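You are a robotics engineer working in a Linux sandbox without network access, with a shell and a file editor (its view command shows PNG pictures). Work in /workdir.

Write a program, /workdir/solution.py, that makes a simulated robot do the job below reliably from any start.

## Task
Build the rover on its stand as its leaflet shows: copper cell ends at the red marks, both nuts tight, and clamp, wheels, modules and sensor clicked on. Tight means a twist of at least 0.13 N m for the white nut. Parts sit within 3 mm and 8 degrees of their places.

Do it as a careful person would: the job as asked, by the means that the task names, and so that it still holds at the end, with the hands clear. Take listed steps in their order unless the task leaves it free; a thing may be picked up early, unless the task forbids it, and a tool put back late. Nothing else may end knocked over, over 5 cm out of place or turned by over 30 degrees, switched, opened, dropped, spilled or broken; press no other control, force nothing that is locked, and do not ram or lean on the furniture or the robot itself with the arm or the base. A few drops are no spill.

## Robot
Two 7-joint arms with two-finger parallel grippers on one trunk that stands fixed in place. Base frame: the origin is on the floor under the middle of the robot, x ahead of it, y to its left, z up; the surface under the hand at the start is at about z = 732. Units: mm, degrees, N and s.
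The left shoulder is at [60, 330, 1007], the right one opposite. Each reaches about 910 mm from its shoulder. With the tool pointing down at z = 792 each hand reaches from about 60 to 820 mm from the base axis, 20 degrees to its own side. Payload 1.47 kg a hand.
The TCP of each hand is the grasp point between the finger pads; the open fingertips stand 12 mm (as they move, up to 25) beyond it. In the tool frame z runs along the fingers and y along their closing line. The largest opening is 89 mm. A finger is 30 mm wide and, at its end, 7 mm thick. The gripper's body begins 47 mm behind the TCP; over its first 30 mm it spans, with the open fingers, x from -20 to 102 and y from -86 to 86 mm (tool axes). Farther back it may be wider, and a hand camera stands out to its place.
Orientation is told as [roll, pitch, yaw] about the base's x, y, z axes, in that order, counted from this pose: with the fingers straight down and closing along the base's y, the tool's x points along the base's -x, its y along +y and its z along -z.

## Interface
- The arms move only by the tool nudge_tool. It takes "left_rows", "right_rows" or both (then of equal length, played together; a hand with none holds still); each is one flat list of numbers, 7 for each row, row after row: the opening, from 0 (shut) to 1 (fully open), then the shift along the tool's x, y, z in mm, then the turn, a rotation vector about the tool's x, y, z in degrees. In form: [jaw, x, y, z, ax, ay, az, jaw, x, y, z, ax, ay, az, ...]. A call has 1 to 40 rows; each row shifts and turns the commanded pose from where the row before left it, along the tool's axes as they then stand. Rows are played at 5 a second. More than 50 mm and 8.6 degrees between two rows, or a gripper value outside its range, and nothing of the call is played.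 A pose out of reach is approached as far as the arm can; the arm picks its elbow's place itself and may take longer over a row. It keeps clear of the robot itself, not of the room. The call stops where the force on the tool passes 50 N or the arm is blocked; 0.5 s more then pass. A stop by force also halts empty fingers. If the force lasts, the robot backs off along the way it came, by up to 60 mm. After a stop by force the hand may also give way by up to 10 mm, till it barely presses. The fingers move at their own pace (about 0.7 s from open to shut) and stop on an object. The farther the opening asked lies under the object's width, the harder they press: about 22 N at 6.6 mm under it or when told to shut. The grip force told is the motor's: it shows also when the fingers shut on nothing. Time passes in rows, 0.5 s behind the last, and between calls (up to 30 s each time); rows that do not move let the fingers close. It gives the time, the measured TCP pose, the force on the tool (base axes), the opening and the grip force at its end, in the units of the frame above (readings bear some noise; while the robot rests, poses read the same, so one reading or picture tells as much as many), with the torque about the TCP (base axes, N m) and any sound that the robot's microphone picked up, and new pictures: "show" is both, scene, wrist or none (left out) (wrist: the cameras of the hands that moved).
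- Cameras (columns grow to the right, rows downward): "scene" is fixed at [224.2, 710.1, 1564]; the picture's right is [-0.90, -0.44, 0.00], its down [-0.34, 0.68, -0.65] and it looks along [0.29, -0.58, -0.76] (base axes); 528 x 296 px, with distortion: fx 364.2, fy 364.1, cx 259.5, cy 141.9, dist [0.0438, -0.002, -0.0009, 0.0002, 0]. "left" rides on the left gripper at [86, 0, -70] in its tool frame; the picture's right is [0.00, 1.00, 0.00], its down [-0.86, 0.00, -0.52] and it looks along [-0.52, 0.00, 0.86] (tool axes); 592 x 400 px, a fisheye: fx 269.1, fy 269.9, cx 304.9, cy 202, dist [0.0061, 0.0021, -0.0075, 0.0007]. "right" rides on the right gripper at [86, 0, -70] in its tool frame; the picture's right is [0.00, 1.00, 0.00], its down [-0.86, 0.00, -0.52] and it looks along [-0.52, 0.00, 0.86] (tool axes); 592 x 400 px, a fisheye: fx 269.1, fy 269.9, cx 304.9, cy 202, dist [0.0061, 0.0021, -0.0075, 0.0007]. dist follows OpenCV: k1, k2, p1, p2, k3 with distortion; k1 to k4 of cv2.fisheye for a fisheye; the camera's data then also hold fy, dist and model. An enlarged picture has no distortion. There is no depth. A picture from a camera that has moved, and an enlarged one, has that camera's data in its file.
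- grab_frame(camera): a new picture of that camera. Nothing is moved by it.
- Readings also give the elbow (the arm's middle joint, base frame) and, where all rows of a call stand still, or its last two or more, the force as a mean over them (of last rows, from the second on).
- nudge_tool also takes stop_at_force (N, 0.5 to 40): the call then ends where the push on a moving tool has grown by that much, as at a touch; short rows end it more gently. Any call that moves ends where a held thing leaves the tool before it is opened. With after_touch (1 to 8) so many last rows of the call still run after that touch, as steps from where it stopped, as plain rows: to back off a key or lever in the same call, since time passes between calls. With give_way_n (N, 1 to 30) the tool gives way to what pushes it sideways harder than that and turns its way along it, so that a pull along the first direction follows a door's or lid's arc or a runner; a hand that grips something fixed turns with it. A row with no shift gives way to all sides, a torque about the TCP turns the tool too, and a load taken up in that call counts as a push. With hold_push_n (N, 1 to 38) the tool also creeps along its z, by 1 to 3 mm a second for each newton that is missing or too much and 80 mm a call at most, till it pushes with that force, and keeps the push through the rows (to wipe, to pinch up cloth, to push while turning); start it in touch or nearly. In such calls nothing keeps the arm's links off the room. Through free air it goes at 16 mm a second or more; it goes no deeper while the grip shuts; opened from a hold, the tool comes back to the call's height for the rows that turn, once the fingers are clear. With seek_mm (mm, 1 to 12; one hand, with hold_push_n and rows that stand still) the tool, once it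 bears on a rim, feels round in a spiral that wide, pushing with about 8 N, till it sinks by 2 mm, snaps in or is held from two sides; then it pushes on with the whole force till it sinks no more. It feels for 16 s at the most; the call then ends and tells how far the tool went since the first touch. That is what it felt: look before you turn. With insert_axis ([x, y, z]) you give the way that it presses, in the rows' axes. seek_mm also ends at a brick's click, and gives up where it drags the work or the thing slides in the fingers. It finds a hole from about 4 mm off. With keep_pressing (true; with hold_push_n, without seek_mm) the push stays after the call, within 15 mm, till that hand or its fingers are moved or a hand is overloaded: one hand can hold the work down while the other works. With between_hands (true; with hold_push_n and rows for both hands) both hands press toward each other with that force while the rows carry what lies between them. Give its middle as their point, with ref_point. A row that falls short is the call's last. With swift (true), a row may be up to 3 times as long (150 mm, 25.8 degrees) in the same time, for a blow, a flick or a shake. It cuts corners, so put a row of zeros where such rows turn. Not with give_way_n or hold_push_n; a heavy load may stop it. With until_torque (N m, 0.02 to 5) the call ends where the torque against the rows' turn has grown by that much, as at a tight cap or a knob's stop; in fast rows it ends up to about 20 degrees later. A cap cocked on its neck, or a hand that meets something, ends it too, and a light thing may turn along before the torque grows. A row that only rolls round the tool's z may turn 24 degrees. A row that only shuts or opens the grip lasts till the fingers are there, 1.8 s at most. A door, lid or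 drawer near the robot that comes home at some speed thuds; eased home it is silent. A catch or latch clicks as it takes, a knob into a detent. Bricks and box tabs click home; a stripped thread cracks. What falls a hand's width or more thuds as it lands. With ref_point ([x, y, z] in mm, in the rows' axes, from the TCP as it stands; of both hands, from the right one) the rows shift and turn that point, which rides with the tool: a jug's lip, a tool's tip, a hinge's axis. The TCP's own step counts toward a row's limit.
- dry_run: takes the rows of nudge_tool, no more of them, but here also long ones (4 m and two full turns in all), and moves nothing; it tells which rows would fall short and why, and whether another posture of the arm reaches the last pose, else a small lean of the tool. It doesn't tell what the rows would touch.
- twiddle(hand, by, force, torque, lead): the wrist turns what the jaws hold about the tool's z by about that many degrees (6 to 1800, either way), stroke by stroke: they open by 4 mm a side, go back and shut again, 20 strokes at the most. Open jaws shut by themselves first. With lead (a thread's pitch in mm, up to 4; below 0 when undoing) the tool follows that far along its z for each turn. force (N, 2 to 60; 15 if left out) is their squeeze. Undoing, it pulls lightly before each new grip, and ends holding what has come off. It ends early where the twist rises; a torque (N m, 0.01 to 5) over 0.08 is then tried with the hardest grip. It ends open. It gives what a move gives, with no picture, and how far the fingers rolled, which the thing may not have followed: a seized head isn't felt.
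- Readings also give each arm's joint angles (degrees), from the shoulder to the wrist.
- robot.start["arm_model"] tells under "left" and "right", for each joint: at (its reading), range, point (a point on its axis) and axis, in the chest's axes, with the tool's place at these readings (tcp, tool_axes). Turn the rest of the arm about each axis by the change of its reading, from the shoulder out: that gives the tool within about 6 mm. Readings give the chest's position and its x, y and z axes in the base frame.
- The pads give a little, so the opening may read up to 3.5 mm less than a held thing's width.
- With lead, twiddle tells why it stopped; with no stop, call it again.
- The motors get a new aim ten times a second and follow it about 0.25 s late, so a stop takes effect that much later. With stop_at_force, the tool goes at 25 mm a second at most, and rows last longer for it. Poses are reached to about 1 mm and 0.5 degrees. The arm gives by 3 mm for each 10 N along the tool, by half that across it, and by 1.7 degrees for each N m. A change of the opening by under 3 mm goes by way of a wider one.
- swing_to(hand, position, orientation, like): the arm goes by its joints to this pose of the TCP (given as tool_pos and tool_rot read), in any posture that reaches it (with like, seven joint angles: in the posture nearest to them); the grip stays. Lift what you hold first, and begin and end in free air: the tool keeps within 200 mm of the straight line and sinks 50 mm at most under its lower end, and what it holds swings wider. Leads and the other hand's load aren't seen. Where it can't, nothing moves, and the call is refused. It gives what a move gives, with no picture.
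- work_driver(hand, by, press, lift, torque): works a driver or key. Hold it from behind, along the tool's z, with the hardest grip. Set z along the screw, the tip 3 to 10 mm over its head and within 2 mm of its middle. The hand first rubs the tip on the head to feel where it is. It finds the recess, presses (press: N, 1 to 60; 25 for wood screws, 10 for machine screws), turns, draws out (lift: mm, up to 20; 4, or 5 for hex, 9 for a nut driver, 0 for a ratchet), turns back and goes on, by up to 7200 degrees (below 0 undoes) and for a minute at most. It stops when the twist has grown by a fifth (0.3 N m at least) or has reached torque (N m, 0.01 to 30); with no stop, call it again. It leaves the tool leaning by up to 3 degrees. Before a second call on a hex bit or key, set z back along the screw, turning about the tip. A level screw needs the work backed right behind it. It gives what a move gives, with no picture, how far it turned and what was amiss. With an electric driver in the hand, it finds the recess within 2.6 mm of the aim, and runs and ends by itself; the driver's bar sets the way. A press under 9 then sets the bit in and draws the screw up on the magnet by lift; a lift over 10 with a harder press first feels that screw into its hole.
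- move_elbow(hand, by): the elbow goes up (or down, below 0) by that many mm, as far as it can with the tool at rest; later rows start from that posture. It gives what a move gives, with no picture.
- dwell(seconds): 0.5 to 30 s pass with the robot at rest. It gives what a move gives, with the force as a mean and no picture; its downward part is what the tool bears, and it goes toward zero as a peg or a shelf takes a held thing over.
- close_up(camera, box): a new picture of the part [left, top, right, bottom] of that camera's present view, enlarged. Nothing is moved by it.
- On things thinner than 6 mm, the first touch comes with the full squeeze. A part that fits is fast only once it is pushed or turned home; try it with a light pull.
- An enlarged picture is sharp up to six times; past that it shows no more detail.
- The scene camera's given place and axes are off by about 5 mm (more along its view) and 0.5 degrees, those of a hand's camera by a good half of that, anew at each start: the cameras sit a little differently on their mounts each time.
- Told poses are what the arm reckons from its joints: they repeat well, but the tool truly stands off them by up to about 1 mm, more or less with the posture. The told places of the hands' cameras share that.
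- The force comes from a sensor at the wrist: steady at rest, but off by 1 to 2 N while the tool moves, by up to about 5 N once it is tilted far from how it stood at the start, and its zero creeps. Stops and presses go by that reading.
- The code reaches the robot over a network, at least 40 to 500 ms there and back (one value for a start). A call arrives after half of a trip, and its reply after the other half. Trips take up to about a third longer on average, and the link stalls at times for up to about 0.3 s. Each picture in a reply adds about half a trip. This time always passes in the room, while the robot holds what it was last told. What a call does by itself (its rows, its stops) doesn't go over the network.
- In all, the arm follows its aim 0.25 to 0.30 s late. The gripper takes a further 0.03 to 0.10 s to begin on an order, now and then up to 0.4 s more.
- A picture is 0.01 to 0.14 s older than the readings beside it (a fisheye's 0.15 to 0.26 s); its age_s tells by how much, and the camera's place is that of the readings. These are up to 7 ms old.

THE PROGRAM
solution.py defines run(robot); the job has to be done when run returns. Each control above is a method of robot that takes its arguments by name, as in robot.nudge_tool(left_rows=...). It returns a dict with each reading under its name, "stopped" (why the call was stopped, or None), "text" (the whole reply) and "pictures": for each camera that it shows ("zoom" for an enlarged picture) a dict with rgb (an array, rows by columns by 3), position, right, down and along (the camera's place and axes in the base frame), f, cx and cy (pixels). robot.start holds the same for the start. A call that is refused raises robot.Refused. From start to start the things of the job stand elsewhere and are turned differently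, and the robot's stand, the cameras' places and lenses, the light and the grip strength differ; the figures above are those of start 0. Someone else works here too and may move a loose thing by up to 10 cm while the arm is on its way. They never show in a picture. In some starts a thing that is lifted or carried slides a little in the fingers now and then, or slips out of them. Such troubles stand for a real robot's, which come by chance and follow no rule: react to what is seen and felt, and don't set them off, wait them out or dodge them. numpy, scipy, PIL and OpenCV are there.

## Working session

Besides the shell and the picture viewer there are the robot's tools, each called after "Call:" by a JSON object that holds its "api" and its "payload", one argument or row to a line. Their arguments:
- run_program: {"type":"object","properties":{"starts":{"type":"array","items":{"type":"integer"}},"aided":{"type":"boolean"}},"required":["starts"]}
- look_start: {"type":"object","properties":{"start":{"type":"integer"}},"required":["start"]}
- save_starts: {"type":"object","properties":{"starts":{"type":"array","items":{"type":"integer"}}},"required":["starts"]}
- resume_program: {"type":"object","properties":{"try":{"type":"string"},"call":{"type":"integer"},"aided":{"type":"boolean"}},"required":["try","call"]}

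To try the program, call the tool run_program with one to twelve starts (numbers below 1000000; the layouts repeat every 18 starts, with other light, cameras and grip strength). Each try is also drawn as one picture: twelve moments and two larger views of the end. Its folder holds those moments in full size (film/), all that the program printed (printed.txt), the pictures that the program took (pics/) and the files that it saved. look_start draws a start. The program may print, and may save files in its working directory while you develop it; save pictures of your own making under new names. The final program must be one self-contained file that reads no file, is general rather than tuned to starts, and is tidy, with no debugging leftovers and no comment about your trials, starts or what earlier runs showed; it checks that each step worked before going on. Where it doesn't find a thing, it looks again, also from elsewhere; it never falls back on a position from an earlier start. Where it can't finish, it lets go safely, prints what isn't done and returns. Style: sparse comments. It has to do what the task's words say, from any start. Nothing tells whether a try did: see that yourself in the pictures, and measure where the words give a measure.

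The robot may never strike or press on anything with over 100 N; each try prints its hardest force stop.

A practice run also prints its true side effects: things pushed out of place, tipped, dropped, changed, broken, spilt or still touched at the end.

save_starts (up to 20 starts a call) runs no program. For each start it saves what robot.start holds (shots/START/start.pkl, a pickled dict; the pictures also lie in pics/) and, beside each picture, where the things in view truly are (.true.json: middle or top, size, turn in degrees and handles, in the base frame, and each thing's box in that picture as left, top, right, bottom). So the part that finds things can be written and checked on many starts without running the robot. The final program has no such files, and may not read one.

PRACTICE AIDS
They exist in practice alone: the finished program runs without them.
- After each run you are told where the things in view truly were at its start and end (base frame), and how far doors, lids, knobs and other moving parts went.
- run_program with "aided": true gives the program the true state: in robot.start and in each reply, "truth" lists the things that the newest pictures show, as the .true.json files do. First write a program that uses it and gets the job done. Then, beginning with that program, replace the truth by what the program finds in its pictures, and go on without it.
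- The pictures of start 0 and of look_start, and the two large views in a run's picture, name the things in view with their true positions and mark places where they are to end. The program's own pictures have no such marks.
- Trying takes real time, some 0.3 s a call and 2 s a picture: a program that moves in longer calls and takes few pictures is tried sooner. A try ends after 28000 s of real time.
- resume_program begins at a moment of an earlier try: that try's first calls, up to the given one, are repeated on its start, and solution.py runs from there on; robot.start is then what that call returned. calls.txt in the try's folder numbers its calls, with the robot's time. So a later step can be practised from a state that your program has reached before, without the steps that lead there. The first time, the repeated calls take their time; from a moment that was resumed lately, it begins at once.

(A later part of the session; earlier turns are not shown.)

```bash
cd /workdir && cat src/h_eyes.py src/i_bench.py
```

```text
# ---------------------------------------------------------------- finding things

def fit_chassis(view, pose, rough):
    if rough:
        pose = Fit(CHASSIS, pose, [view], freedoms(x=4, y=4, c=0.7, z=4, a=1, b=1)).pose
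    return Fit(CHASSIS, pose, [view], freedoms(view.camera[:3, :3], x=0.7, y=0.7, z=3 if rough else 1, a=1, b=1, c=1))


def calibrate(hand, views, pose, felt):
    """Finds how the camera sits on the hand, and where the chassis is by this arm's reckoning. felt is a point on its top."""
    for rough in (True, False):
        fits = [fit_chassis(view, pose, rough) for view in views]
        seen = [(view.told, inverse(view.camera) @ fit.pose,
                 np.linalg.cholesky(np.linalg.inv(np.linalg.inv(fit.information + 1e-6 * np.eye(6)) + np.diag([0.09] * 3 + [0.004] * 3))).T)
                for view, fit in zip(views, fits) if fit.quality > 0.42]
        if len(seen) < 3:
            raise Trouble(f"the {hand.name} camera did not make out the chassis")

        def misfit(x):
            mount, chassis = frame(x[:3], turn(x[3:6])), moved(pose, x[6:])
            return np.concatenate([weight @ twist_between(chassis, told @ mount @ found) for told, found, weight in seen]
                                  + [x[:6] / (3, 3, 5, 0.4, 0.4, 0.4), apply(inverse(chassis), felt)[2:] / 0.15])

        x = least_squares(misfit, np.zeros(12), loss="soft_l1").x
        hand.mount, pose = frame(x[:3], turn(x[3:6])), moved(pose, x[6:])
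        for view in views:
            view.camera = view.told @ hand.mount
    hand.chassis = pose


def balance_on_mat(hand, view, chassis):
    a = np.radians(np.arange(0, 360, 2))
    ring = apply(chassis, np.stack(np.broadcast_arrays(np.outer([120, 130, 140, 150], np.cos(a)), np.outer([75, 85, 95, 105], np.sin(a)), -STAND), -1))
    colours = view.sample(ring)[view.shows(ring)]
    colours = colours[classify(colours)[TABLE] > 0.3]
    if len(colours) > 40:
        cast = np.median(colours / colours[:, 1:2], 0) / MAT_COLOUR
        hand.balance = np.float32(hand.balance * cast / cast[1])


def headings(kind, axes):
    """The turns about the vertical that have to be tried to match a part lying with these axes."""
    if kind.spin is not None and abs(axes[2] @ kind.spin) > 0.9:
        return np.zeros(1)
    full = 180 if len(kind.twins) == 2 and abs(axes[2, 2]) > 0.9 else 360
    return np.arange(0, full, np.clip(380 / kind.radius, 5, 15))


def spot_kind(plan, kind, axes, floor, count, allowed):
    """The best few places of a kind of part in a plan, with their scores."""
    middle = plan.points[len(plan.points) // 2, plan.points.shape[1] // 2]
    poses = [kind.resting(turn(Z * yaw) @ axes, np.r_[middle[:2], floor]) for yaw in headings(kind, axes)]
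    scores, which = plan.match(kind.shape, poses)
    scores, found = scores * allowed, []
    for _ in range(count):
        at = np.unravel_index(scores.argmax(), scores.shape)
        found.append((float(scores[at]), shifted(poses[which[at]], plan.points[at] - middle)))
        local = apply(inverse(found[-1][1]), plan.points + (0, 0, apply(found[-1][1], kind.middle)[2] - middle[2]))
        lo, hi = kind.shape.extent()
        scores[((local > lo - 6) & (local < hi + 6)).all(-1)] = 0
    return found


def colour_match(kind, pose, view, radius, others, turns=(0,)):
    """For each turn, the best score of a part's colours near a pose in one view, and the pose there."""
    middle = apply(pose, kind.middle)
    plan = Plan([view], middle, 1.3 * kind.radius + radius + 8, max(0.8, kind.radius / 24, view.pixel_size(middle[None])), others)
    near, found = np.linalg.norm(plan.points - middle, axis=-1) <= radius, []
    for by in turns:
        start = turned(pose, Z * by, middle)
        scores = plan.match(kind.shape, [start])[0] * near
        at = np.unravel_index(scores.argmax(), scores.shape)
        found.append((float(scores[at]), shifted(start, plan.points[at] - middle)))
    return found


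def without_spin(kind, pose, freedom):
    if kind.spin is not None:
        axis = pose[:3, :3] @ kind.spin
        freedom[:, 3:] -= np.outer(freedom[:, 3:] @ axis, axis)
    return freedom


def loose_freedoms(kind, pose, view, lateral, depth, yaw, tilt):
    """Freedoms of a lying part: across the line of sight and in yaw first, then along that line and in tilt."""
    sight = unit(apply(pose, kind.middle) - view.eye)
    right = unit(np.cross(sight, view.camera[:3, 1]))
    across = freedoms(np.column_stack([right, np.cross(sight, right), sight]), x=lateral, y=lateral, z=depth)
    turns = without_spin(kind, pose, freedoms(c=yaw, a=tilt, b=tilt))
    return np.vstack([across[:2], turns[:1], across[2:], turns[1:]])


def fit_near(kind, pose, view, others):
    return Fit(kind.shape, pose, [view], loose_freedoms(kind, pose, view, 1.2, 4, 90 / kind.radius + 1, 3), others)


def likely_headings(kind, pose, view, radius, others):
    """Poses near this one, turned about the vertical, whose colours match best; with their scores."""
    found = colour_match(kind, pose, view, radius, others, headings(kind, pose[:3, :3]))
    scores = np.array([score for score, _ in found])
    return [found[k] for k in np.argsort(-scores) if scores[k] >= max(scores[k - 1], scores[(k + 1) % len(scores)], 0.8 * scores.max())][:3]


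def fit_loose(kind, pose, view, others):
    """A lying part's colour score and fit in a close view. Turns and tilts are tried, as it may lie on something."""
    found = likely_headings(kind, pose, view, 11, others)
    best = max((fit_near(kind, start, view, others) for _, start in found), key=lambda fit: fit.quality)
    if best.quality < 0.55 or kind is DECK:
        start, middle = best.pose, apply(best.pose, kind.middle)
        for axis, by in itertools.product((start[:3, k] for k in range(3) if abs(start[2, k]) < 0.7), (-14, -7, 7, 14)):
            if abs(by) * np.abs(np.cross(apply(start, kind.corners) - middle, axis)[:, 2]).max() < 650:
                best = max(best, fit_near(kind, turned(start, axis * by, middle), view, others), key=lambda fit: fit.quality)
    return found[0][0], max(best, fit_near(kind, best.pose, view, others), key=lambda fit: fit.quality)


def laid_flat(kind, fit, view, others, floor):
    """The fit again with the part flat on the table, if the picture bears that out."""
    pose, middle = fit.pose, apply(fit.pose, kind.middle)
    axes = kind.level(pose[:3, :3])
    flat = kind.resting(axes, np.r_[middle[:2], floor])
    rise = apply(flat, kind.middle)[2] - middle[2]
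    if abs(rise) > 2.8 or apart(flat, pose)[1] > 4:
        return fit
    flat = shifted(flat, (view.eye - middle) * (1, 1, 0) * rise / (view.eye - middle)[2])
    free = freedoms(x=1, y=1, z=0.12, a=0.15, b=0.15, c=1 if len(headings(kind, axes)) > 1 else 1e-3)
    again = Fit(kind.shape, flat, [view], free, others, search=False)
    return again if again.quality > fit.quality - 0.06 else fit


def fit_fallen(kind, spot, views, others):
    """The fit of a part that lies on any of its faces near a spot on the table."""
    starts = [found for face in kind.faces for found in likely_headings(kind, kind.resting(face, spot), views[0], 16, others)]
    fits = []
    for score, pose in starts:
        if score > max(0.4, 0.75 * max(score for score, _ in starts)):
            for reach in (1.5, 0.7):
                free = without_spin(kind, pose, freedoms(x=reach, y=reach, c=reach * (60 / kind.radius + 1), z=0.6, a=2, b=2))
                fit = Fit(kind.shape, pose, views, free, others)
                pose = fit.pose
            fits.append((fit.evidence * score, fit))
    return max(fits, key=lambda pair: pair[0])[1] if fits else None


def spokes_out(pose, view, expected):
    """A wheel's pose, turned round if its spokes show on the other face; where no face shows, as expected."""
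    over = pose @ frame((0, 0, 16), turn(X * 180))
    sight = unit(apply(inverse(pose), view.eye) - WHEEL.middle)[2]
    if abs(sight) < 0.2:
        return pose if pose[:3, 2] @ expected[:3, 2] > 0 else over
    a, radii = np.radians(np.arange(0, 360, 3)), [9, 11, 13, 15]
    rings = apply(pose, np.stack(np.broadcast_arrays(np.outer(radii, np.cos(a)), np.outer(radii, np.sin(a)), 16.0 * (sight > 0)), -1))
    light = view.sample(rings).mean(2)
    waves = np.abs(np.fft.rfft(light / light.mean(), axis=1)).mean(0) / 60
    spoked = waves[[6, 12, 18]].sum() > 0.04 + waves[[5, 7, 11, 13, 17, 19]].sum()
    return pose if spoked == (sight > 0) else over


def redness(view, points):
    light, a, _ = chroma(view.sample(points))
    return np.mean(ramp(light, 0.25, 0.45) * ramp(a, 0.15, 0.35))


# ---------------------------------------------------------------- getting about and looking

NO_LOAD = np.zeros((0, 3))


class Missing(Trouble):
    """A part that is needed has not been seen."""


class Lost(Missing):
    """A part is not where it was thought to be."""

    def __init__(self, part, why):
        super().__init__(f"the {part.kind.name} {why}")
        self.part = part


def box_points(shape, pose, margin):
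    lo, hi = shape.extent()
    return apply(pose, list(itertools.product(*zip(lo - margin, hi + margin))))


class Bench:
    """What is known of the table, and the moves that keep clear of it. grip is the tool's pose on the held part."""

    def __init__(self, robot):
        self.link = Link(robot)
        self.hands = [Hand(self.link, "left", 1), Hand(self.link, "right", -1)]
        self.hand, self.room, self.parts, self.lost, self.ruled_out = None, None, [], [], []
        self.held, self.grip, self.width = None, None, 0.0

    @property
    def chassis(self):
        return self.hand.chassis

    @property
    def floor(self):
        return self.chassis[2, 3] - STAND

    def loose(self, kind=None):
        return [part for part in self.parts if part.fitted is None and kind in (None, part.kind)]

    def assembly(self, without=None):
        return [(CHASSIS, self.chassis)] + [(part.kind.shape, self.chassis @ part.fitted) for part in self.parts
                                            if part.fitted is not None and part is not without]

    def things(self, without=None):
        return self.assembly(without) + [(part.kind.shape, part.pose) for part in self.loose() if part is not without]

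    def neighbours(self, part):
        return [(shape, pose) for shape, pose in self.things(part)
                if shape is CHASSIS or np.linalg.norm(pose[:2, 3] - part.middle[:2]) < part.kind.radius + 100]

    def obstacles(self, without=None):
        return Obstacles(self.room, self.things(without))

    def seat_of(self, job):
        return self.chassis @ (job.seat if job.base is None else job.base.part.fitted @ job.seat)

    def rest_pose(self, hand):
        return frame((380, hand.side * 420, 1050), hand_axes(hand.side * 120))

    def use(self, hand):
        if self.hand not in (None, hand):
            self.park()
        self.hand = hand

    def park(self):
        hand, rest = self.hand, self.rest_pose(self.hand)
        hand.opening = hand.opening if self.held else OPEN
        hand.move(shifted(hand.aim, Z * max(0, (1000 if hand.contorted else 930) - hand.aim[2, 3])))
        if not hand.contorted:
            hand.move(*hand.sweep(hand.aim, rest))
        if np.abs(hand.reading("joint angles") - hand.arm.solve(rest)[0][0]).max() > 25:
            hand.swing(rest)

    def travel(self, goal):
        """Up, across and down, as low as is clear."""
        hand, held = self.hand, self.held
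        load = NO_LOAD if held is None else apply(inverse(self.grip), held.kind.points)
        obstacles, path = self.room and self.obstacles(held), hand.sweep(hand.aim, goal)
        for level in min(hand.aim[2, 3], goal[2, 3]) + np.arange(0, 200, 12):
            rise = np.linspace(max(0, level - hand.aim[2, 3]), max(0, level - goal[2, 3]), len(path))
            raised = [shifted(pose, Z * by) for pose, by in zip(path, rise)]
            if not obstacles or obstacles.clear(raised, max(hand.opening, hand.gap), load):
                break
        hand.reach(*raised, goal, step=40.0 if held is None else 22.0)

    def viewpoints(self, hand, target, distance, yaw):
        """Tool poses that look at a target, with their costs."""
        offsets, leans, farther = (grid.ravel() for grid in np.meshgrid(np.arange(-180, 180, 30), (-12, 0, 12, 25, 40), (0, 60)))
        poses = np.array([sighting(target, yaw + offset, lean, distance + more) for offset, lean, more in zip(offsets, leans, farther)])
        cost = hand.arm.solve(poses)[1] + np.abs(offsets) / 90 + np.abs(leans) / 25 + 0.7 * (leans == 25) + farther / 15
        return poses, cost + (self.obstacles().cost(poses, OPEN) if self.room else 0)

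    def use_nearer_hand(self, target):
        def cost(hand):
            across = max(-hand.side * target[1] - 60, 0) / 100
            return self.viewpoints(hand, target, 170, hand.side * 150)[1].min() + across + (hand is not self.hand)

        self.use(min(self.hands, key=cost))

    def look_from_above(self, target, distance, yaw, part=None):
        poses, cost = self.viewpoints(self.hand, target, distance, yaw)
        if part is not None:
            corners, eyes = apply(part.pose, part.kind.corners[::5]), (poses @ CAMERA)[:, :3, 3]
            for shape, pose in self.neighbours(part):
                back = inverse(pose)
                first = shape.cast(apply(back, np.repeat(eyes, len(corners), 0)), apply(back, np.tile(corners, (len(eyes), 1))))[0]
                cost += 4 * (first < 0.99).reshape(len(eyes), -1).mean(1)
        if not np.isfinite(cost.min()):
            raise Trouble(f"the {self.hand.name} hand cannot look there")
        self.hand.opening = OPEN
        self.travel(poses[cost.argmin()])

    def rough_chassis(self, views):
        plan = Plan(views, np.array([560.0, 0, TABLE_HEIGHT + STAND]), (330, 400), 4.0)
        middle = plan.points[len(plan.points) // 2, plan.points.shape[1] // 2]
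        plate = Shape().box(both(90), both(45), (-4, 0), ORANGE)
        poses = [frame(middle, turn(Z * yaw)) for yaw in np.arange(0, 180, 5)]
        scores, which = plan.match(plate, poses)
        at = np.unravel_index(scores.argmax(), scores.shape)
        return shifted(poses[which[at]], plan.points[at] - middle) if scores[at] > 0.6 else None

    def find_chassis(self):
        guess = self.rough_chassis([hand.view(self.link.readings["pictures"][hand.name]) for hand in self.hands])
        for hand in self.hands:
            hand.swing(self.rest_pose(hand))
        self.use(self.hands[1])
        spots = [(550, 0), (550, -200), (650, 100), (400, 100)]
        for attempt in range(7):
            spot = spots[attempt % 4] if guess is None else guess[:2, 3]
            self.look_from_above(np.array([*spot, TABLE_HEIGHT + STAND]), 380 if guess is None else 270, -170)
            guess = self.rough_chassis([self.hand.look()])
            if guess is not None and np.linalg.norm(guess[:2, 3] - spot) < 45:
                return guess
        raise Trouble("the chassis was not found")

    def get_bearings(self, pose):
        """Colour balance, camera mount and chassis pose for the hand in use."""
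        hand, views = self.hand, []
        for yaw in (200, 135, 70, 10, 100):
            self.look_from_above(pose[:3, 3], 210, hand.side * yaw)
            if not views:
                wide = hand.look()
                balance_on_mat(hand, wide, pose)
            views.append(hand.look(box_points(CHASSIS, pose, 2)))
        starts = [pose @ frame(axes=turn(Z * (flip + by))) for flip in (0, 180) for by in (-2, 0, 2)]
        pose = max((fit_chassis(views[1], start, True) for start in starts), key=lambda fit: fit.quality).pose
        calibrate(hand, views, pose, self.feel(apply(pose, (25, 0, 0))))

    def feel(self, spot):
        """Where the shut fingertips meet a level surface that lies near a spot."""
        hand = self.hand
        hand.opening = 0
        above = frame(spot + Z * (tip_depth(0) + 55), hand_axes(hand.side * 100))
        self.travel(above)
        hand.move(shifted(above, -40 * Z), step=10)
        touched = hand.move(shifted(above, -72 * Z), step=2, stop_at_force=3)["stopped"]
        hand.press(-Z, 4)
        felt = apply(hand.pose, Z * tip_depth(0))
        hand.reach(above)
        if not touched:
            raise Trouble(f"the {hand.name} hand did not feel the chassis")
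        return felt

    def scan(self, twist=0):
        """Whole pictures of this hand's half of the table."""
        views = []
        for dx, dy in ((-110, 70), (-110, 240), (90, 240), (90, 70)):
            target = self.chassis[:3, 3] + (dx, self.hand.side * dy, -STAND)
            self.look_from_above(target, 320, self.hand.side * 165 + twist)
            views.append(self.hand.look())
        return views

    def survey(self):
        pose, views = self.find_chassis(), []
        for hand in reversed(self.hands):
            self.use(hand)
            self.get_bearings(pose)
            pose = hand.chassis
            views += self.scan()
        self.room = Room(Plan(views, pose[:3, 3] - Z * STAND, (400, 520), Room.STEP))
        for _ in range(3):
            self.search(views)
            doubtful = [part for part in self.parts if part.view is None and not self.room.mat[self.room.cells(part.middle)]]
            for part in doubtful:
                try:
                    self.use_nearer_hand(part.middle)
                    self.inspect(part, self.hand.side * 150)
                except Trouble:
                    self.parts.remove(part)
                    self.ruled_out.append((part.kind, part.middle))
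            if all(part in self.parts for part in doubtful):
                break
        for part in self.parts:
            self.room.forget(part.kind.shape, part.pose, part.kind.rest == 0)

    def table_plan(self, views, others=()):
        plan = Plan(views, self.chassis[:3, 3] + (0, 0, 12 - STAND), (270, 390), 2.0, others)
        plan.seen &= ndimage.binary_erosion(self.room.table[self.room.cells(plan.points)], iterations=2)
        plan.tints *= plan.seen
        for thing in self.things():
            plan.erase(*thing)
        return plan

    def candidates(self, plan, kind, faces, count):
        off_mat = ndimage.distance_transform_edt(~self.room.mat)[self.room.cells(plan.points)] * Room.STEP
        free = plan.seen * (1 - 0.3 * ramp(off_mat, 30, 70))
        for other, spot in self.ruled_out:
            if other is kind:
                free *= np.linalg.norm(plan.points[..., :2] - spot[:2], axis=-1) > 14
        found = []
        for score, pose in sorted((pair for face in faces for pair in spot_kind(plan, kind, face, self.floor + kind.rest, count, free)), key=lambda pair: -pair[0]):
            part = Part(kind, pose)
            if score > 0.42 and all(np.linalg.norm(part.middle - other.middle) > 15 for other in found):
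                found.append(part)
        return found[:count]

    def search(self, views):
        """Looks in the views for the parts that are unaccounted for, lying as they come."""
        plan = self.table_plan(views)
        for kind in KINDS:
            missing = kind.count - sum(part.kind is kind for part in self.parts)
            for part in self.candidates(plan, kind, kind.faces[:1], missing) if missing else ():
                self.parts.append(part)
                plan.erase(kind.shape, part.pose)

    def inspect(self, part, yaw):
        """A close look at a loose part, which settles its pose."""
        kind = part.kind
        self.look_from_above(part.middle, 150 + 0.6 * kind.radius, yaw, part)
        view, others = self.hand.look(box_points(kind.shape, part.pose, 9)), self.neighbours(part)
        score, fit = fit_loose(kind, part.pose, view, others)
        if score < 0.42 or fit.quality < 0.48:
            raise Lost(part, "is not where it was")
        self.accept(part, laid_flat(kind, fit, view, others, self.floor).pose, view)

    def accept(self, part, pose, view):
        part.pose, part.view = part.kind.upright(spokes_out(pose, view, part.pose) if part.kind is WHEEL else pose), view

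    def identify(self, part):
        """Two close looks at what may be a part lying on any face."""
        kind, views = part.kind, []
        self.use_nearer_hand(part.middle)
        around = part.middle + (kind.radius + 14) * np.vstack([np.eye(3), -np.eye(3)])
        for yaw in (190, 90):
            self.look_from_above(part.middle, 165 + 0.6 * kind.radius, self.hand.side * yaw, part)
            views.append(self.hand.look(around))
        fit = fit_fallen(kind, np.r_[part.middle[:2], self.floor], views, self.neighbours(part))
        if fit is None or fit.quality < 0.48:
            return False
        self.accept(part, fit.pose, max(views, key=lambda view: abs(unit(view.eye - part.middle) @ fit.pose[:3, 2])))
        return True

    def find(self, kind, views):
        for part in self.candidates(self.table_plan(views, self.things()), kind, kind.faces, 2):
            spot = part.middle
            if self.identify(part):
                self.parts.append(part)
                return True
            self.ruled_out.append((kind, spot))
        return False

    def look_for(self, kind, near=None):
        """Searches round the place where a part was last known, then all over the table."""
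        views, self.ruled_out = [], []
        for yaw in (170, 60) if near is not None else ():
            target = np.r_[near[:2], self.floor]
            self.use_nearer_hand(target)
            self.look_from_above(target, 290, self.hand.side * yaw)
            views.append(self.hand.look())
            if self.find(kind, views):
                return
        for twist in (40, -40):
            for hand in sorted(self.hands, key=lambda hand: hand is not self.hand):
                self.use(hand)
                if self.find(kind, self.scan(twist)):
                    return
```

```bash
cd /workdir && cat src/j_plan.py src/k_work.py src/l_build.py
```

```text
# ---------------------------------------------------------------- choosing grips

STANDOFF = 7.0


class Grasp:
    """A way to take a part: pose is the part's pose as the grip needs it, grip the tool's pose on the part.

    With a goal, the part is only laid down there again."""

    def __init__(self, cost, hand, pose, grip, width, opening, goal=None):
        self.cost, self.hand, self.pose, self.grip = cost, hand, pose, grip
        self.width, self.opening, self.goal = width, opening, goal


def cheapest(grasps):
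    return min((grasp for grasp in grasps if grasp and np.isfinite(grasp.cost)), key=lambda grasp: grasp.cost, default=None)


def reach_cost(hand, tools):
    tools = np.array(tools)
    raised = tools.copy()
    raised[:, 2, 3] += 55
    cost = hand.arm.solve(np.concatenate([tools, raised]))[1]
    return cost.reshape(2, -1).max(0) + np.maximum(-hand.side * tools[:, 1, 3] - 60, 0) / 150


def room_to_open(obstacles, tools, width):
    """The cost of each tool pose and the opening for it: wide where there is room."""
    openings = np.minimum([width + 13, width + 7], OPEN)
    costs = np.array([obstacles.cost(tools, opening) + 0.4 * k for k, opening in enumerate(openings)])
    shut = obstacles.cost(tools, width)
    return costs.min(0) + np.where(np.isfinite(shut), 0, np.inf), openings[costs.argmin(0)]


def pinch_grips(kind, pinch, axes, ups):
    """Tool poses with these axes that get much pad on the part and keep the tips off the table below each of ups; with scores."""
    _, width, middle, half = pinch
    face = np.array(list(itertools.product(*(np.linspace(-h, h, 7 + int(h / 5) if h else 1) for h in half)))) @ axes
    slide, depth = (grid.ravel() for grid in np.meshgrid(np.arange(-14, 15.0) * max(1, half.max() / 20), np.arange(-8, 11, 0.5)))
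    covered = ramp(15 - np.abs(face[:, 0] - slide[:, None]), 1, 4) * ramp(depth[:, None] - face[:, 2], 0.5, 3)
    score = covered.mean(1) * max(1, half.max() / 15) - 0.006 * np.abs(slide) - 0.003 * np.abs(depth - 4)
    tips = middle + slide[:, None] * axes[:, 0] + depth[:, None] * axes[:, 2]
    for up in ups:
        score[tips @ up - 15 * abs(axes[:, 0] @ up) < (kind.corners @ up).min() + 2.2] = -1
    best = score.argmax()
    picks = {np.where(np.abs(slide - slide[best] - by) < 1.2, score, -1).argmax() for by in (0, -7, 7, -16, 16, -28, 28)}
    return [(frame(tips[k] - axes[:, 2] * tip_depth(width), axes), score[k]) for k in picks if score[k] > max(0.12, 0.6 * score[best])]


class Planner:
    """Works out how to take one part, as if the ignored one were not there."""

    def __init__(self, bench, part, ignored=None):
        self.bench, self.part, self.kind, room = bench, part, part.kind, bench.room
        loose = [(other.kind.shape, other.pose) for other in bench.loose() if other not in (part, ignored)]
        self.beside, self.around = Obstacles(room, loose), Obstacles(room, loose + bench.assembly(part))
        by_wheels = (np.abs(apply(inverse(bench.chassis), room.points)[..., :2] - (-71, 0)) < (55, 95)).all(-1)
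        self.space = ndimage.distance_transform_edt(room.bare & ~by_wheels & (self.around.tight < room.floor + 1)) * room.STEP
        self.spots, self.known_places = room.points[::10, ::10][self.space[::10, ::10] > 12], {}

    def switching(self, hand):
        return 0.0 if hand is self.bench.hand else 0.8

    def seat_costs(self, job):
        """How cramped each of a job's grips is at the seat by loose things."""
        seat = self.bench.seat_of(job)
        seats = [seat, shifted(seat, -self.bench.chassis[:3, :3] @ job.way * (job.depth + STANDOFF))]
        free = self.beside.gaps(seats, self.kind.points, self.beside.tight)[0].min() > 1
        return np.array([self.beside.cost(seats @ grip, width + 6).max() if free else np.inf for grip, width, _ in job.grips])

    def fitting(self, job, pose, hands):
        """The best grasp that takes the part from a pose straight to its seat."""
        options = [(pose @ twin, grip, width, handicap + cramped) for (grip, width, handicap), cramped in zip(job.grips, self.seat_costs(job))
                   for twin in self.kind.twins if (pose @ twin @ grip)[2, 2] < -0.85]
        if not options:
            return None
        picks, puts = np.array([(start @ grip, self.bench.seat_of(job) @ grip) for start, grip, _, _ in options]).transpose(1, 0, 2, 3)
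        cost = np.array([handicap for *_, handicap in options]) + np.degrees(np.arccos(np.minimum(-picks[:, 2, 2], 1))) / 20
        widths, openings = np.array([width for _, _, width, _ in options]), np.zeros(len(options))
        for width in set(widths):
            at = widths == width
            cramped, openings[at] = room_to_open(self.around, picks[at], width)
            cost[at] += cramped
        order = [k for k in np.argsort(cost)[:40] if np.isfinite(cost[k])]
        found = []
        for hand in hands if order else ():
            total = cost[order] + reach_cost(hand, [*picks[order], *puts[order]]).reshape(2, -1).sum(0) + self.switching(hand)
            k = order[total.argmin()]
            found.append(Grasp(total.min(), hand, *options[k][:3], openings[k]))
        return cheapest(found)

    def turning(self, pose, up, hands):
        """Grasps that can set the part down with its direction up pointing upward, best first."""
        kind, options = self.kind, []
        for pinch, sign in itertools.product(kind.pinches, (1, -1)):
            closing, groups = sign * pinch[0], {}
            for start in (pose @ twin for twin in kind.twins):
                if max(abs(start[2, :3] @ closing), abs(up @ closing)) < 0.25:
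                    groups.setdefault(tuple(np.round(start[2, :3] * 2)), []).append(start)
            if kind.spin is not None and groups:
                level = min(abs(start[2, :3] @ closing) - start[2, :3] @ up for group in groups.values() for start in group)
                groups = {0: [start for group in groups.values() for start in group if abs(start[2, :3] @ closing) - start[2, :3] @ up < level + 0.05]}
            for group, lean in itertools.product(groups.values(), (-35, -30, -25, -20, -10, 0, 15, 30, 45, 50, 55, 60, 65)):
                now = group[0][2, :3]
                down = -unit(now - closing * (now @ closing))
                axes = turn(closing * lean) @ np.column_stack([np.cross(closing, down), closing, down])
                end_lean = np.degrees(np.arctan2(axes[:, 0] @ up, -axes[:, 2] @ up))
                best = None
                for grip, hold in sorted(pinch_grips(kind, pinch, axes, (now, up)), key=lambda pair: -pair[1]) if -36 < end_lean < 66 else ():
                    if best is None or best[0].min() > 2 * (1 - hold) + 0.3:
                        cost, openings = room_to_open(self.around, np.array(group) @ grip, pinch[1])
                        if best is None or cost.min() + 2 * (1 - hold) < best[0].min():
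                            best = cost + 2 * (1 - hold), openings, grip
                if best:
                    leaning = (abs(lean) + abs(end_lean)) / 40 + sum(0.3 * (abs(a - 15) > 47) for a in (lean, end_lean))
                    options += [(c + leaning, start, best[2], pinch[1], o) for c, o, start in zip(*best[:2], group) if np.isfinite(c)]
        found = []
        for hand in hands if options else ():
            reach = reach_cost(hand, [start @ grip for _, start, grip, _, _ in options]) + self.switching(hand)
            found += [Grasp(option[0] + extra, hand, *option[1:]) for option, extra in zip(options, reach) if np.isfinite(extra)]
        best = {(grasp.hand, id(grasp.grip)): grasp for grasp in sorted(found, key=lambda grasp: -grasp.cost)}
        return sorted(best.values(), key=lambda grasp: grasp.cost)

    def places(self, up, near):
        """Free places on the mat for the part with its direction up pointing upward, and their costs."""
        key = tuple(np.round(up, 2))
        if key not in self.known_places:
            bases = np.array([self.kind.resting(turn(Z * yaw) @ onto(up, Z), Z * self.bench.room.floor) for yaw in range(0, 360, 30)])
            outlines = np.array([apply(base, self.kind.points[::len(self.kind.points) // 60 + 1]) for base in bases])
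            clearance = self.space[self.bench.room.cells(self.spots[:, None, None] + outlines)].min(-1)
            self.known_places[key] = bases, np.where(clearance > 7, ramp(clearance, 42, 7), np.inf)
        bases, cramped = self.known_places[key]
        cost = cramped + (np.maximum(self.spots[:, 0] - 600, 0) / 150 + np.linalg.norm(self.spots[:, :2] - near[:2], axis=1) / 500)[:, None]
        keep = []
        for k in np.argsort(cost.min(1)):
            if len(keep) < 30 and all(np.linalg.norm(self.spots[k] - self.spots[other]) > 25 for other in keep):
                keep.append(k)
        return np.array([shifted(base, self.spots[k] * (1, 1, 0)) for k in keep for base in bases]).reshape(-1, 4, 4), cost[keep].ravel()

    def laying(self, grasp, goals, cramped, count):
        """The best few of some goals for a grasp, as grasps."""
        puts = goals @ grasp.grip
        cost = cramped + self.around.cost(puts, min(grasp.width + 10, OPEN))
        order = [k for k in np.argsort(cost)[:150] if np.isfinite(cost[k])]
        if not order:
            return []
        cost = grasp.cost + cost[order] + reach_cost(grasp.hand, puts[order])
        return [Grasp(cost[k], grasp.hand, grasp.pose, grasp.grip, grasp.width, grasp.opening, goals[order[k]])
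                for k in np.argsort(cost)[:count] if np.isfinite(cost[k])]

    def moving(self, pose, up, hands, onward=lambda pose: 0, tries=1):
        """A grasp and a free place to lay the part down. onward(pose) tells what going on from there would cost."""
        up = unit(up + unit(np.round(pose[2, :3])) * np.tan(np.radians(self.kind.tips)))
        grasps = self.turning(pose, up, hands)[:4]
        if not grasps or not len(self.spots):
            return None
        places, best = self.places(up, pose[:3, 3]), None
        ranked = sorted((option for grasp in grasps for option in self.laying(grasp, *places, tries)), key=lambda grasp: grasp.cost)
        for count, grasp in enumerate(ranked[:2 * tries]):
            if best and count >= tries / 3:
                break
            grasp.cost += onward(self.kind.settled(grasp.goal, self.bench.room.floor))
            best = cheapest([best, grasp])
        return best

    def route(self, job, pose, hands, stops=2):
        """The first grasp on the way to the seat, with the part laid down so many times at most."""
        def onward(later):
            def cost(goal):
                grasp = self.route(job, goal, self.bench.hands, later)
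                return np.inf if grasp is None else 1 + grasp.cost
            return cost

        best, wanted, now = self.fitting(job, pose, hands), job.seat[2, :3], unit(np.round(pose[2, :3]))
        if stops > 0 and (best is None or best.cost > 5):
            best = cheapest([best, self.moving(pose, wanted, hands, onward(0), 12 if stops > 1 else 2)])
        if stops > 1 and best is None:
            for up in [now] + [up for up in (*np.eye(3), *-np.eye(3)) if abs(up @ now) + abs(up @ wanted) < 0.1]:
                best = best or self.moving(pose, up, hands, onward(1), 6)
        return best


# ---------------------------------------------------------------- handling parts

class Handler(Bench):
    """Takes, carries and fits parts."""

    def hover(self, part, tool, width):
        top = apply(part.pose, part.kind.corners)[:, 2].max()
        tips = apply(tool, [(x, 0, tip_depth(width)) for x in both(15)])[:, 2].min()
        return max(38.0, top - tips + 14)

    def pick(self, part, grasp):
        hand, kind, others = self.hand, part.kind, self.neighbours(part)
        rise = Z * self.hover(part, grasp.pose @ grasp.grip, grasp.width)
        hand.opening = grasp.opening
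        self.travel(shifted(grasp.pose @ grasp.grip, rise))
        view = hand.look(box_points(kind.shape, grasp.pose, 7))
        part.pose = self.confirm(part, grasp.pose, view, others)
        tool = part.pose @ grasp.grip
        aim = hand.command(view, tool)
        hand.move(shifted(aim, rise - 8 * Z))
        if hand.move(shifted(aim, 4 * Z), *(shifted(aim, z * Z) for z in (2, 0)), stop_at_force=5)["stopped"]:
            raise Trouble(f"the fingers met something beside the {kind.name}")
        offset = (inverse(tool) @ hand.pose)[:3, 3] * (1, 0, 1)
        hand.set_opening(max(grasp.width - 10, 0))
        if not grasp.width - 4.5 < hand.gap < grasp.width + 2.5:
            hand.set_opening(grasp.opening)
            raise Trouble(f"the fingers did not close on the {kind.name}")
        self.held, self.grip, self.width = part, grasp.grip @ frame(offset), grasp.width
        hand.reach(shifted(aim, 4 * Z), shifted(aim, rise), step=15)
        self.check_hold()

    def confirm(self, part, pose, view, others):
        """The pose of an inspected part as it shows from the hand that is about to take it."""
        kind = part.kind
        if colour_match(kind, pose, view, 4, others)[0][0] < 0.3:
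            raise Lost(part, "has gone")
        fit = fit_near(kind, pose, view, others)
        if fit.quality < 0.42:
            raise Trouble(f"the {kind.name} has shifted")
        fit = Fit(kind.shape, fit.pose, [view, part.view], loose_freedoms(kind, fit.pose, view, 1, 3, 1, 2), others, search=False)
        return laid_flat(kind, fit, view, others, self.floor).pose

    def check_hold(self):
        part = self.held
        part.pose = self.hand.pose @ inverse(self.grip)
        if self.hand.gap < max(self.width - 5, 3):
            self.held = None
            raise Lost(part, "slipped out of the fingers")

    def sight_held(self, view):
        """Corrects the grip from a picture of the held part."""
        kind, best = self.held.kind, None
        pivot = shifted(view.tool, view.tool[:3, 2] * (tip_depth(self.width) - 3))
        pose = view.tool @ inverse(self.grip)
        for scale in (1, 3):
            free = without_spin(kind, pose, freedoms(view.tool[:3, :3], x=scale, z=0.7 * scale, b=2.5 * scale, y=0.3, a=0.7, c=0.7))
            free[:, :3] += np.radians(np.cross(free[:, 3:], (pose - pivot)[:3, 3]))
            fit = Fit(kind.shape, pose, [view], free, self.assembly())
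            if best is None or fit.quality > best.quality + 0.05:
                best = fit
        if best.quality < 0.33:
            raise Trouble(f"the {kind.name} sits askew in the fingers")
        self.grip = inverse(best.pose) @ view.tool
        return best.pose

    def let_go(self, opening, rise):
        hand = self.hand
        self.held.pose, self.held = hand.pose @ inverse(self.grip), None
        hand.set_opening(min(opening, OPEN))
        hand.reach(shifted(hand.aim, 5 * Z), shifted(hand.aim, rise * Z), step=12)

    def put_down(self, goal, sighted=True):
        hand, part, kind = self.hand, self.held, self.held.kind
        self.travel(shifted(goal @ self.grip, 25 * Z))
        self.check_hold()
        view = hand.look(box_points(kind.shape, part.pose, 6))
        if sighted:
            self.sight_held(view)
        part.pose = kind.resting(goal[:3, :3], np.r_[apply(goal, kind.middle)[:2], self.floor])
        aim = hand.command(view, part.pose @ self.grip)
        rise = self.hover(part, aim, self.width)
        hand.move(shifted(aim, 14 * Z))
        hand.move(*(shifted(aim, z * Z) for z in (3, 2, 1, 0, -0.6)), stop_at_force=3)
        self.check_hold()
        self.let_go(self.width + 10, rise)
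        part.pose = kind.settled(part.pose, self.floor)

    def base_fit(self, job, view):
        """The job's seat as a view shows it."""
        base = job.base and job.base.part
        shape, pose = (base.kind.shape, self.chassis @ base.fitted) if base else (CHASSIS, self.chassis)
        fit = Fit(shape, pose, [view], freedoms(x=0.6, y=0.6, c=0.3, z=0.15), self.assembly(base)[1:])
        return (fit.pose if fit.quality > 0.35 else pose) @ job.seat

    def line_up(self, view, goal, way):
        hand = self.hand
        hand.move(hand.command(view, goal), step=4)
        for _ in range(2):
            error = twist_between(hand.pose, goal)
            if np.linalg.norm(np.cross(error[:3], way)) < 0.5:
                break
            hand.move(moved(hand.aim, 0.7 * error))

    def bring_to_seat(self, job, way):
        """Lines the held part up just short of its seat, and gives the tool's pose at the end of its way."""
        hand, kind, seat, planned = self.hand, job.kind, self.seat_of(job), self.grip
        self.travel(shifted(seat @ self.grip, -way * (job.depth + STANDOFF)))
        self.check_hold()
        view = hand.look([*box_points(kind.shape, self.held.pose, 3), *box_points(kind.shape, seat, 25)])
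        view.covers.append((kind.shape, self.sight_held(view)))
        shift, swing = apart(planned, self.grip)
        if shift > 5 or swing > 8:
            raise Trouble(f"the {kind.name} has slid in the fingers")
        goal = shifted(self.base_fit(job, view) @ self.grip, -job.drop * way)
        self.line_up(view, shifted(goal, -way * (job.depth - job.drop + 3)), way)
        return goal

    def push_home(self, job, goal, way):
        """Whether the held part went on as far as it should."""
        hand, snaps = self.hand, self.link.snaps

        def short():
            self.check_hold()
            return (goal - hand.pose)[:3, 3] @ way

        allowed = THREAD + 1.3 if job.kind is NUT else 1.2
        hand.move(shifted(hand.aim, way * (short() + 0.7 * (not job.drop))), step=1.3, stop_at_force=5)
        if self.link.snaps == snaps and short() > allowed:
            hand.press(way, 9, seek_mm=3)
        if job.clicks:
            return self.click(way, snaps)
        if not job.drop and job.kind is not NUT:
            hand.press(way, 8)
        return short() < allowed + 0.3

    def click(self, way, snaps):
        for force in (8, 16, 25):
            if self.link.snaps == snaps:
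                self.hand.press(way, force)
        return self.link.snaps > snaps

    def attach(self, job):
        hand, way = self.hand, self.chassis[:3, :3] @ job.way
        for _ in range(3):
            goal = self.bring_to_seat(job, way)
            if self.push_home(job, goal, way):
                break
            hand.reach(shifted(goal, -way * (job.depth - job.drop + STANDOFF)), step=4)
        else:
            raise Trouble(f"the {job.name} did not go on")
        if job.kind is NUT:
            self.tighten(goal)
        self.let_go(max(self.width + 5, hand.opening), 45)

    def tighten(self, goal):
        hand = self.hand
        for _ in range(7):
            reply = self.link.call("twiddle", hand=hand.name, by=720, force=15, torque=0.2, lead=0.8)
            hand.aim, hand.opening = hand.pose, hand.gap
            if "torque" in (reply["stopped"] or ""):
                return
            hand.move(frame(goal[:3, 3] + 1.5 * Z, hand.aim[:3, :3]), step=2, stop_at_force=5)

    def sight_seated(self, job, part):
        """Whether a picture shows the part on its seat; its pose becomes what the picture shows."""
        kind = job.kind
        view = self.hand.look(box_points(kind.shape, self.seat_of(job), 25))
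        view.covers.append((kind.shape, self.seat_of(job)))
        seat = self.base_fit(job, view)
        view.covers.pop()
        axes = np.column_stack([np.cross(job.way, X), X, -job.way])
        free = without_spin(kind, seat, freedoms(self.chassis[:3, :3] @ axes, z=2, a=2.5, b=2.5, x=0.4, y=0.4, c=0.7))
        fit = Fit(kind.shape, seat, [view], free, self.assembly())
        part.pose, part.view = fit.pose, view
        shift = np.linalg.norm(part.middle - apply(seat, kind.middle))
        return fit.quality > 0.35 and shift < 2 and apart(fit.pose, seat)[1] < 4.5


# ---------------------------------------------------------------- the job

def spacing(part, kind, pose):
    """The level distance from a part to another kind of part at a pose."""
    ours, theirs = (apply(T, sort.points[::3])[:, :2] for sort, T in ((part.kind, part.pose), (kind, pose)))
    return np.linalg.norm(ours[:, None] - theirs, axis=-1).min()


class Builder(Handler):
    def aside(self, part, hands):
        return Planner(self, part).moving(part.pose, part.kind.level(part.pose[:3, :3])[2], hands)

    def route(self, job, part, hands):
        return Planner(self, part).route(job, part.pose, hands)

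    def choose(self, job):
        """The next part to take for a job, a way to plan its grasp, and that grasp. It may be one that is in the way."""
        parts = self.loose(job.kind)
        if np.isfinite(Planner(self, parts[0]).seat_costs(job).min()):
            found = [(part, self.route(job, part, self.hands)) for part in parts]
            best = cheapest(grasp for _, grasp in found)
            if best:
                return next(part for part, grasp in found if grasp is best), partial(self.route, job), best
            places = [part.pose for part in parts]
        else:
            places = [self.seat_of(job)]
        gaps = {other: min(spacing(other, job.kind, pose) + 99 * (pose is other.pose) for pose in places) for other in self.loose()}
        for other in sorted(gaps, key=gaps.get):
            grasp = gaps[other] < 70 and self.aside(other, self.hands)
            if grasp:
                return other, self.aside, grasp
        raise Trouble(f"the {job.kind.name} cannot be brought to its seat")

    def take(self, job):
        """Picks up the part that a job needs moved next."""
        part, plan, grasp = self.choose(job)
        for _ in range(3):
            self.use(grasp.hand)
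            self.inspect(part, split_yaw(grasp.pose @ grasp.grip)[0] + 40 * grasp.hand.side)
            grasp = plan(part, [self.hand]) or plan(part, self.hands)
            if grasp is None:
                break
            if grasp.hand is self.hand:
                self.pick(part, grasp)
                return grasp
        raise Trouble(f"the {part.kind.name} cannot be taken where it lies")

    def read_mark(self, job):
        """Turns a cell's seat so that its copper end comes to the red mark."""
        seat = self.seat_of(job)
        self.use_nearer_hand(seat[:3, 3])
        self.look_from_above(seat[:3, 3], 175, heading(self.chassis[:3, 0]) + 180 * (self.hand.side > 0))
        view = self.hand.look(box_points(CELL.shape, seat, 35))
        seat = self.base_fit(job, view)
        marks = np.array([[(x, y, z - job.seat[2, 3]) for x in np.linspace(-3, 3, 7)] for y, z in ((27.4, 14.3), (16, 2.7))])
        ahead, behind = (redness(view, apply(seat, marks * (1, side, 1))) for side in (1, -1))
        if abs(ahead - behind) < 0.2:
            raise Trouble(f"the red mark for {job.name} was not made out")
        if behind > ahead:
            job.seat = job.seat @ frame(axes=turn(Z * 180))

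    def fit_part(self, job):
        if not self.loose(job.kind):
            self.look_for(job.kind)
        if not self.loose(job.kind):
            raise Trouble(f"no {job.kind.name} was found")
        if job.kind is CELL:
            self.read_mark(job)
        for _ in range(6):
            grasp, part = self.take(job), self.held
            if grasp.goal is None:
                self.attach(job)
                self.sight_seated(job, part)
                job.part, part.fitted = part, inverse(self.chassis) @ self.seat_of(job)
                return
            self.put_down(grasp.goal)
        raise Trouble(f"the {job.kind.name} would not lie as needed")

    def lay_aside(self):
        part = self.held
        planner, grasp = Planner(self, part), Grasp(0, self.hand, part.pose, self.grip, self.width, OPEN)
        found = planner.laying(grasp, *planner.places(part.kind.level(part.pose[:3, :3])[2], part.middle), 1)
        if not found:
            raise Trouble(f"there is no room to lay the {part.kind.name} down")
        self.put_down(found[0].goal, sighted=False)

    def stand_clear(self):
        """After trouble: lifts the hand and lays down what it holds."""
        hand = self.hand
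        hand.aim = hand.pose
        hand.play([STILL] * 2)
        if self.held:
            self.check_hold()
        hand.move(shifted(hand.aim, Z * np.clip(self.floor + 110 - hand.aim[2, 3], 0, 50)), step=12)
        if hand.contorted:
            self.park()
        if self.held:
            self.check_hold()
            self.lay_aside()

    def do(self, job):
        trouble = None
        for _ in range(7):
            try:
                if trouble:
                    self.stand_clear()
                while self.lost:
                    part = self.lost.pop()
                    self.look_for(part.kind, part.middle)
                return self.fit_part(job)
            except Trouble as new:
                trouble = new
                print(f"{job.name}: {trouble}")
                if isinstance(trouble, Lost):
                    self.parts.remove(trouble.part)
                    self.lost.append(trouble.part)
        raise trouble


def run(robot):
    builder, jobs = Builder(robot), leaflet()
    try:
        builder.survey()
        for job in jobs:
            builder.do(job)
        builder.park()
        print("The rover is built.")
    except Trouble as trouble:
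        print(f"Stopped, as {trouble}. Not done:", ", ".join(job.name for job in jobs if job.part is None))
```

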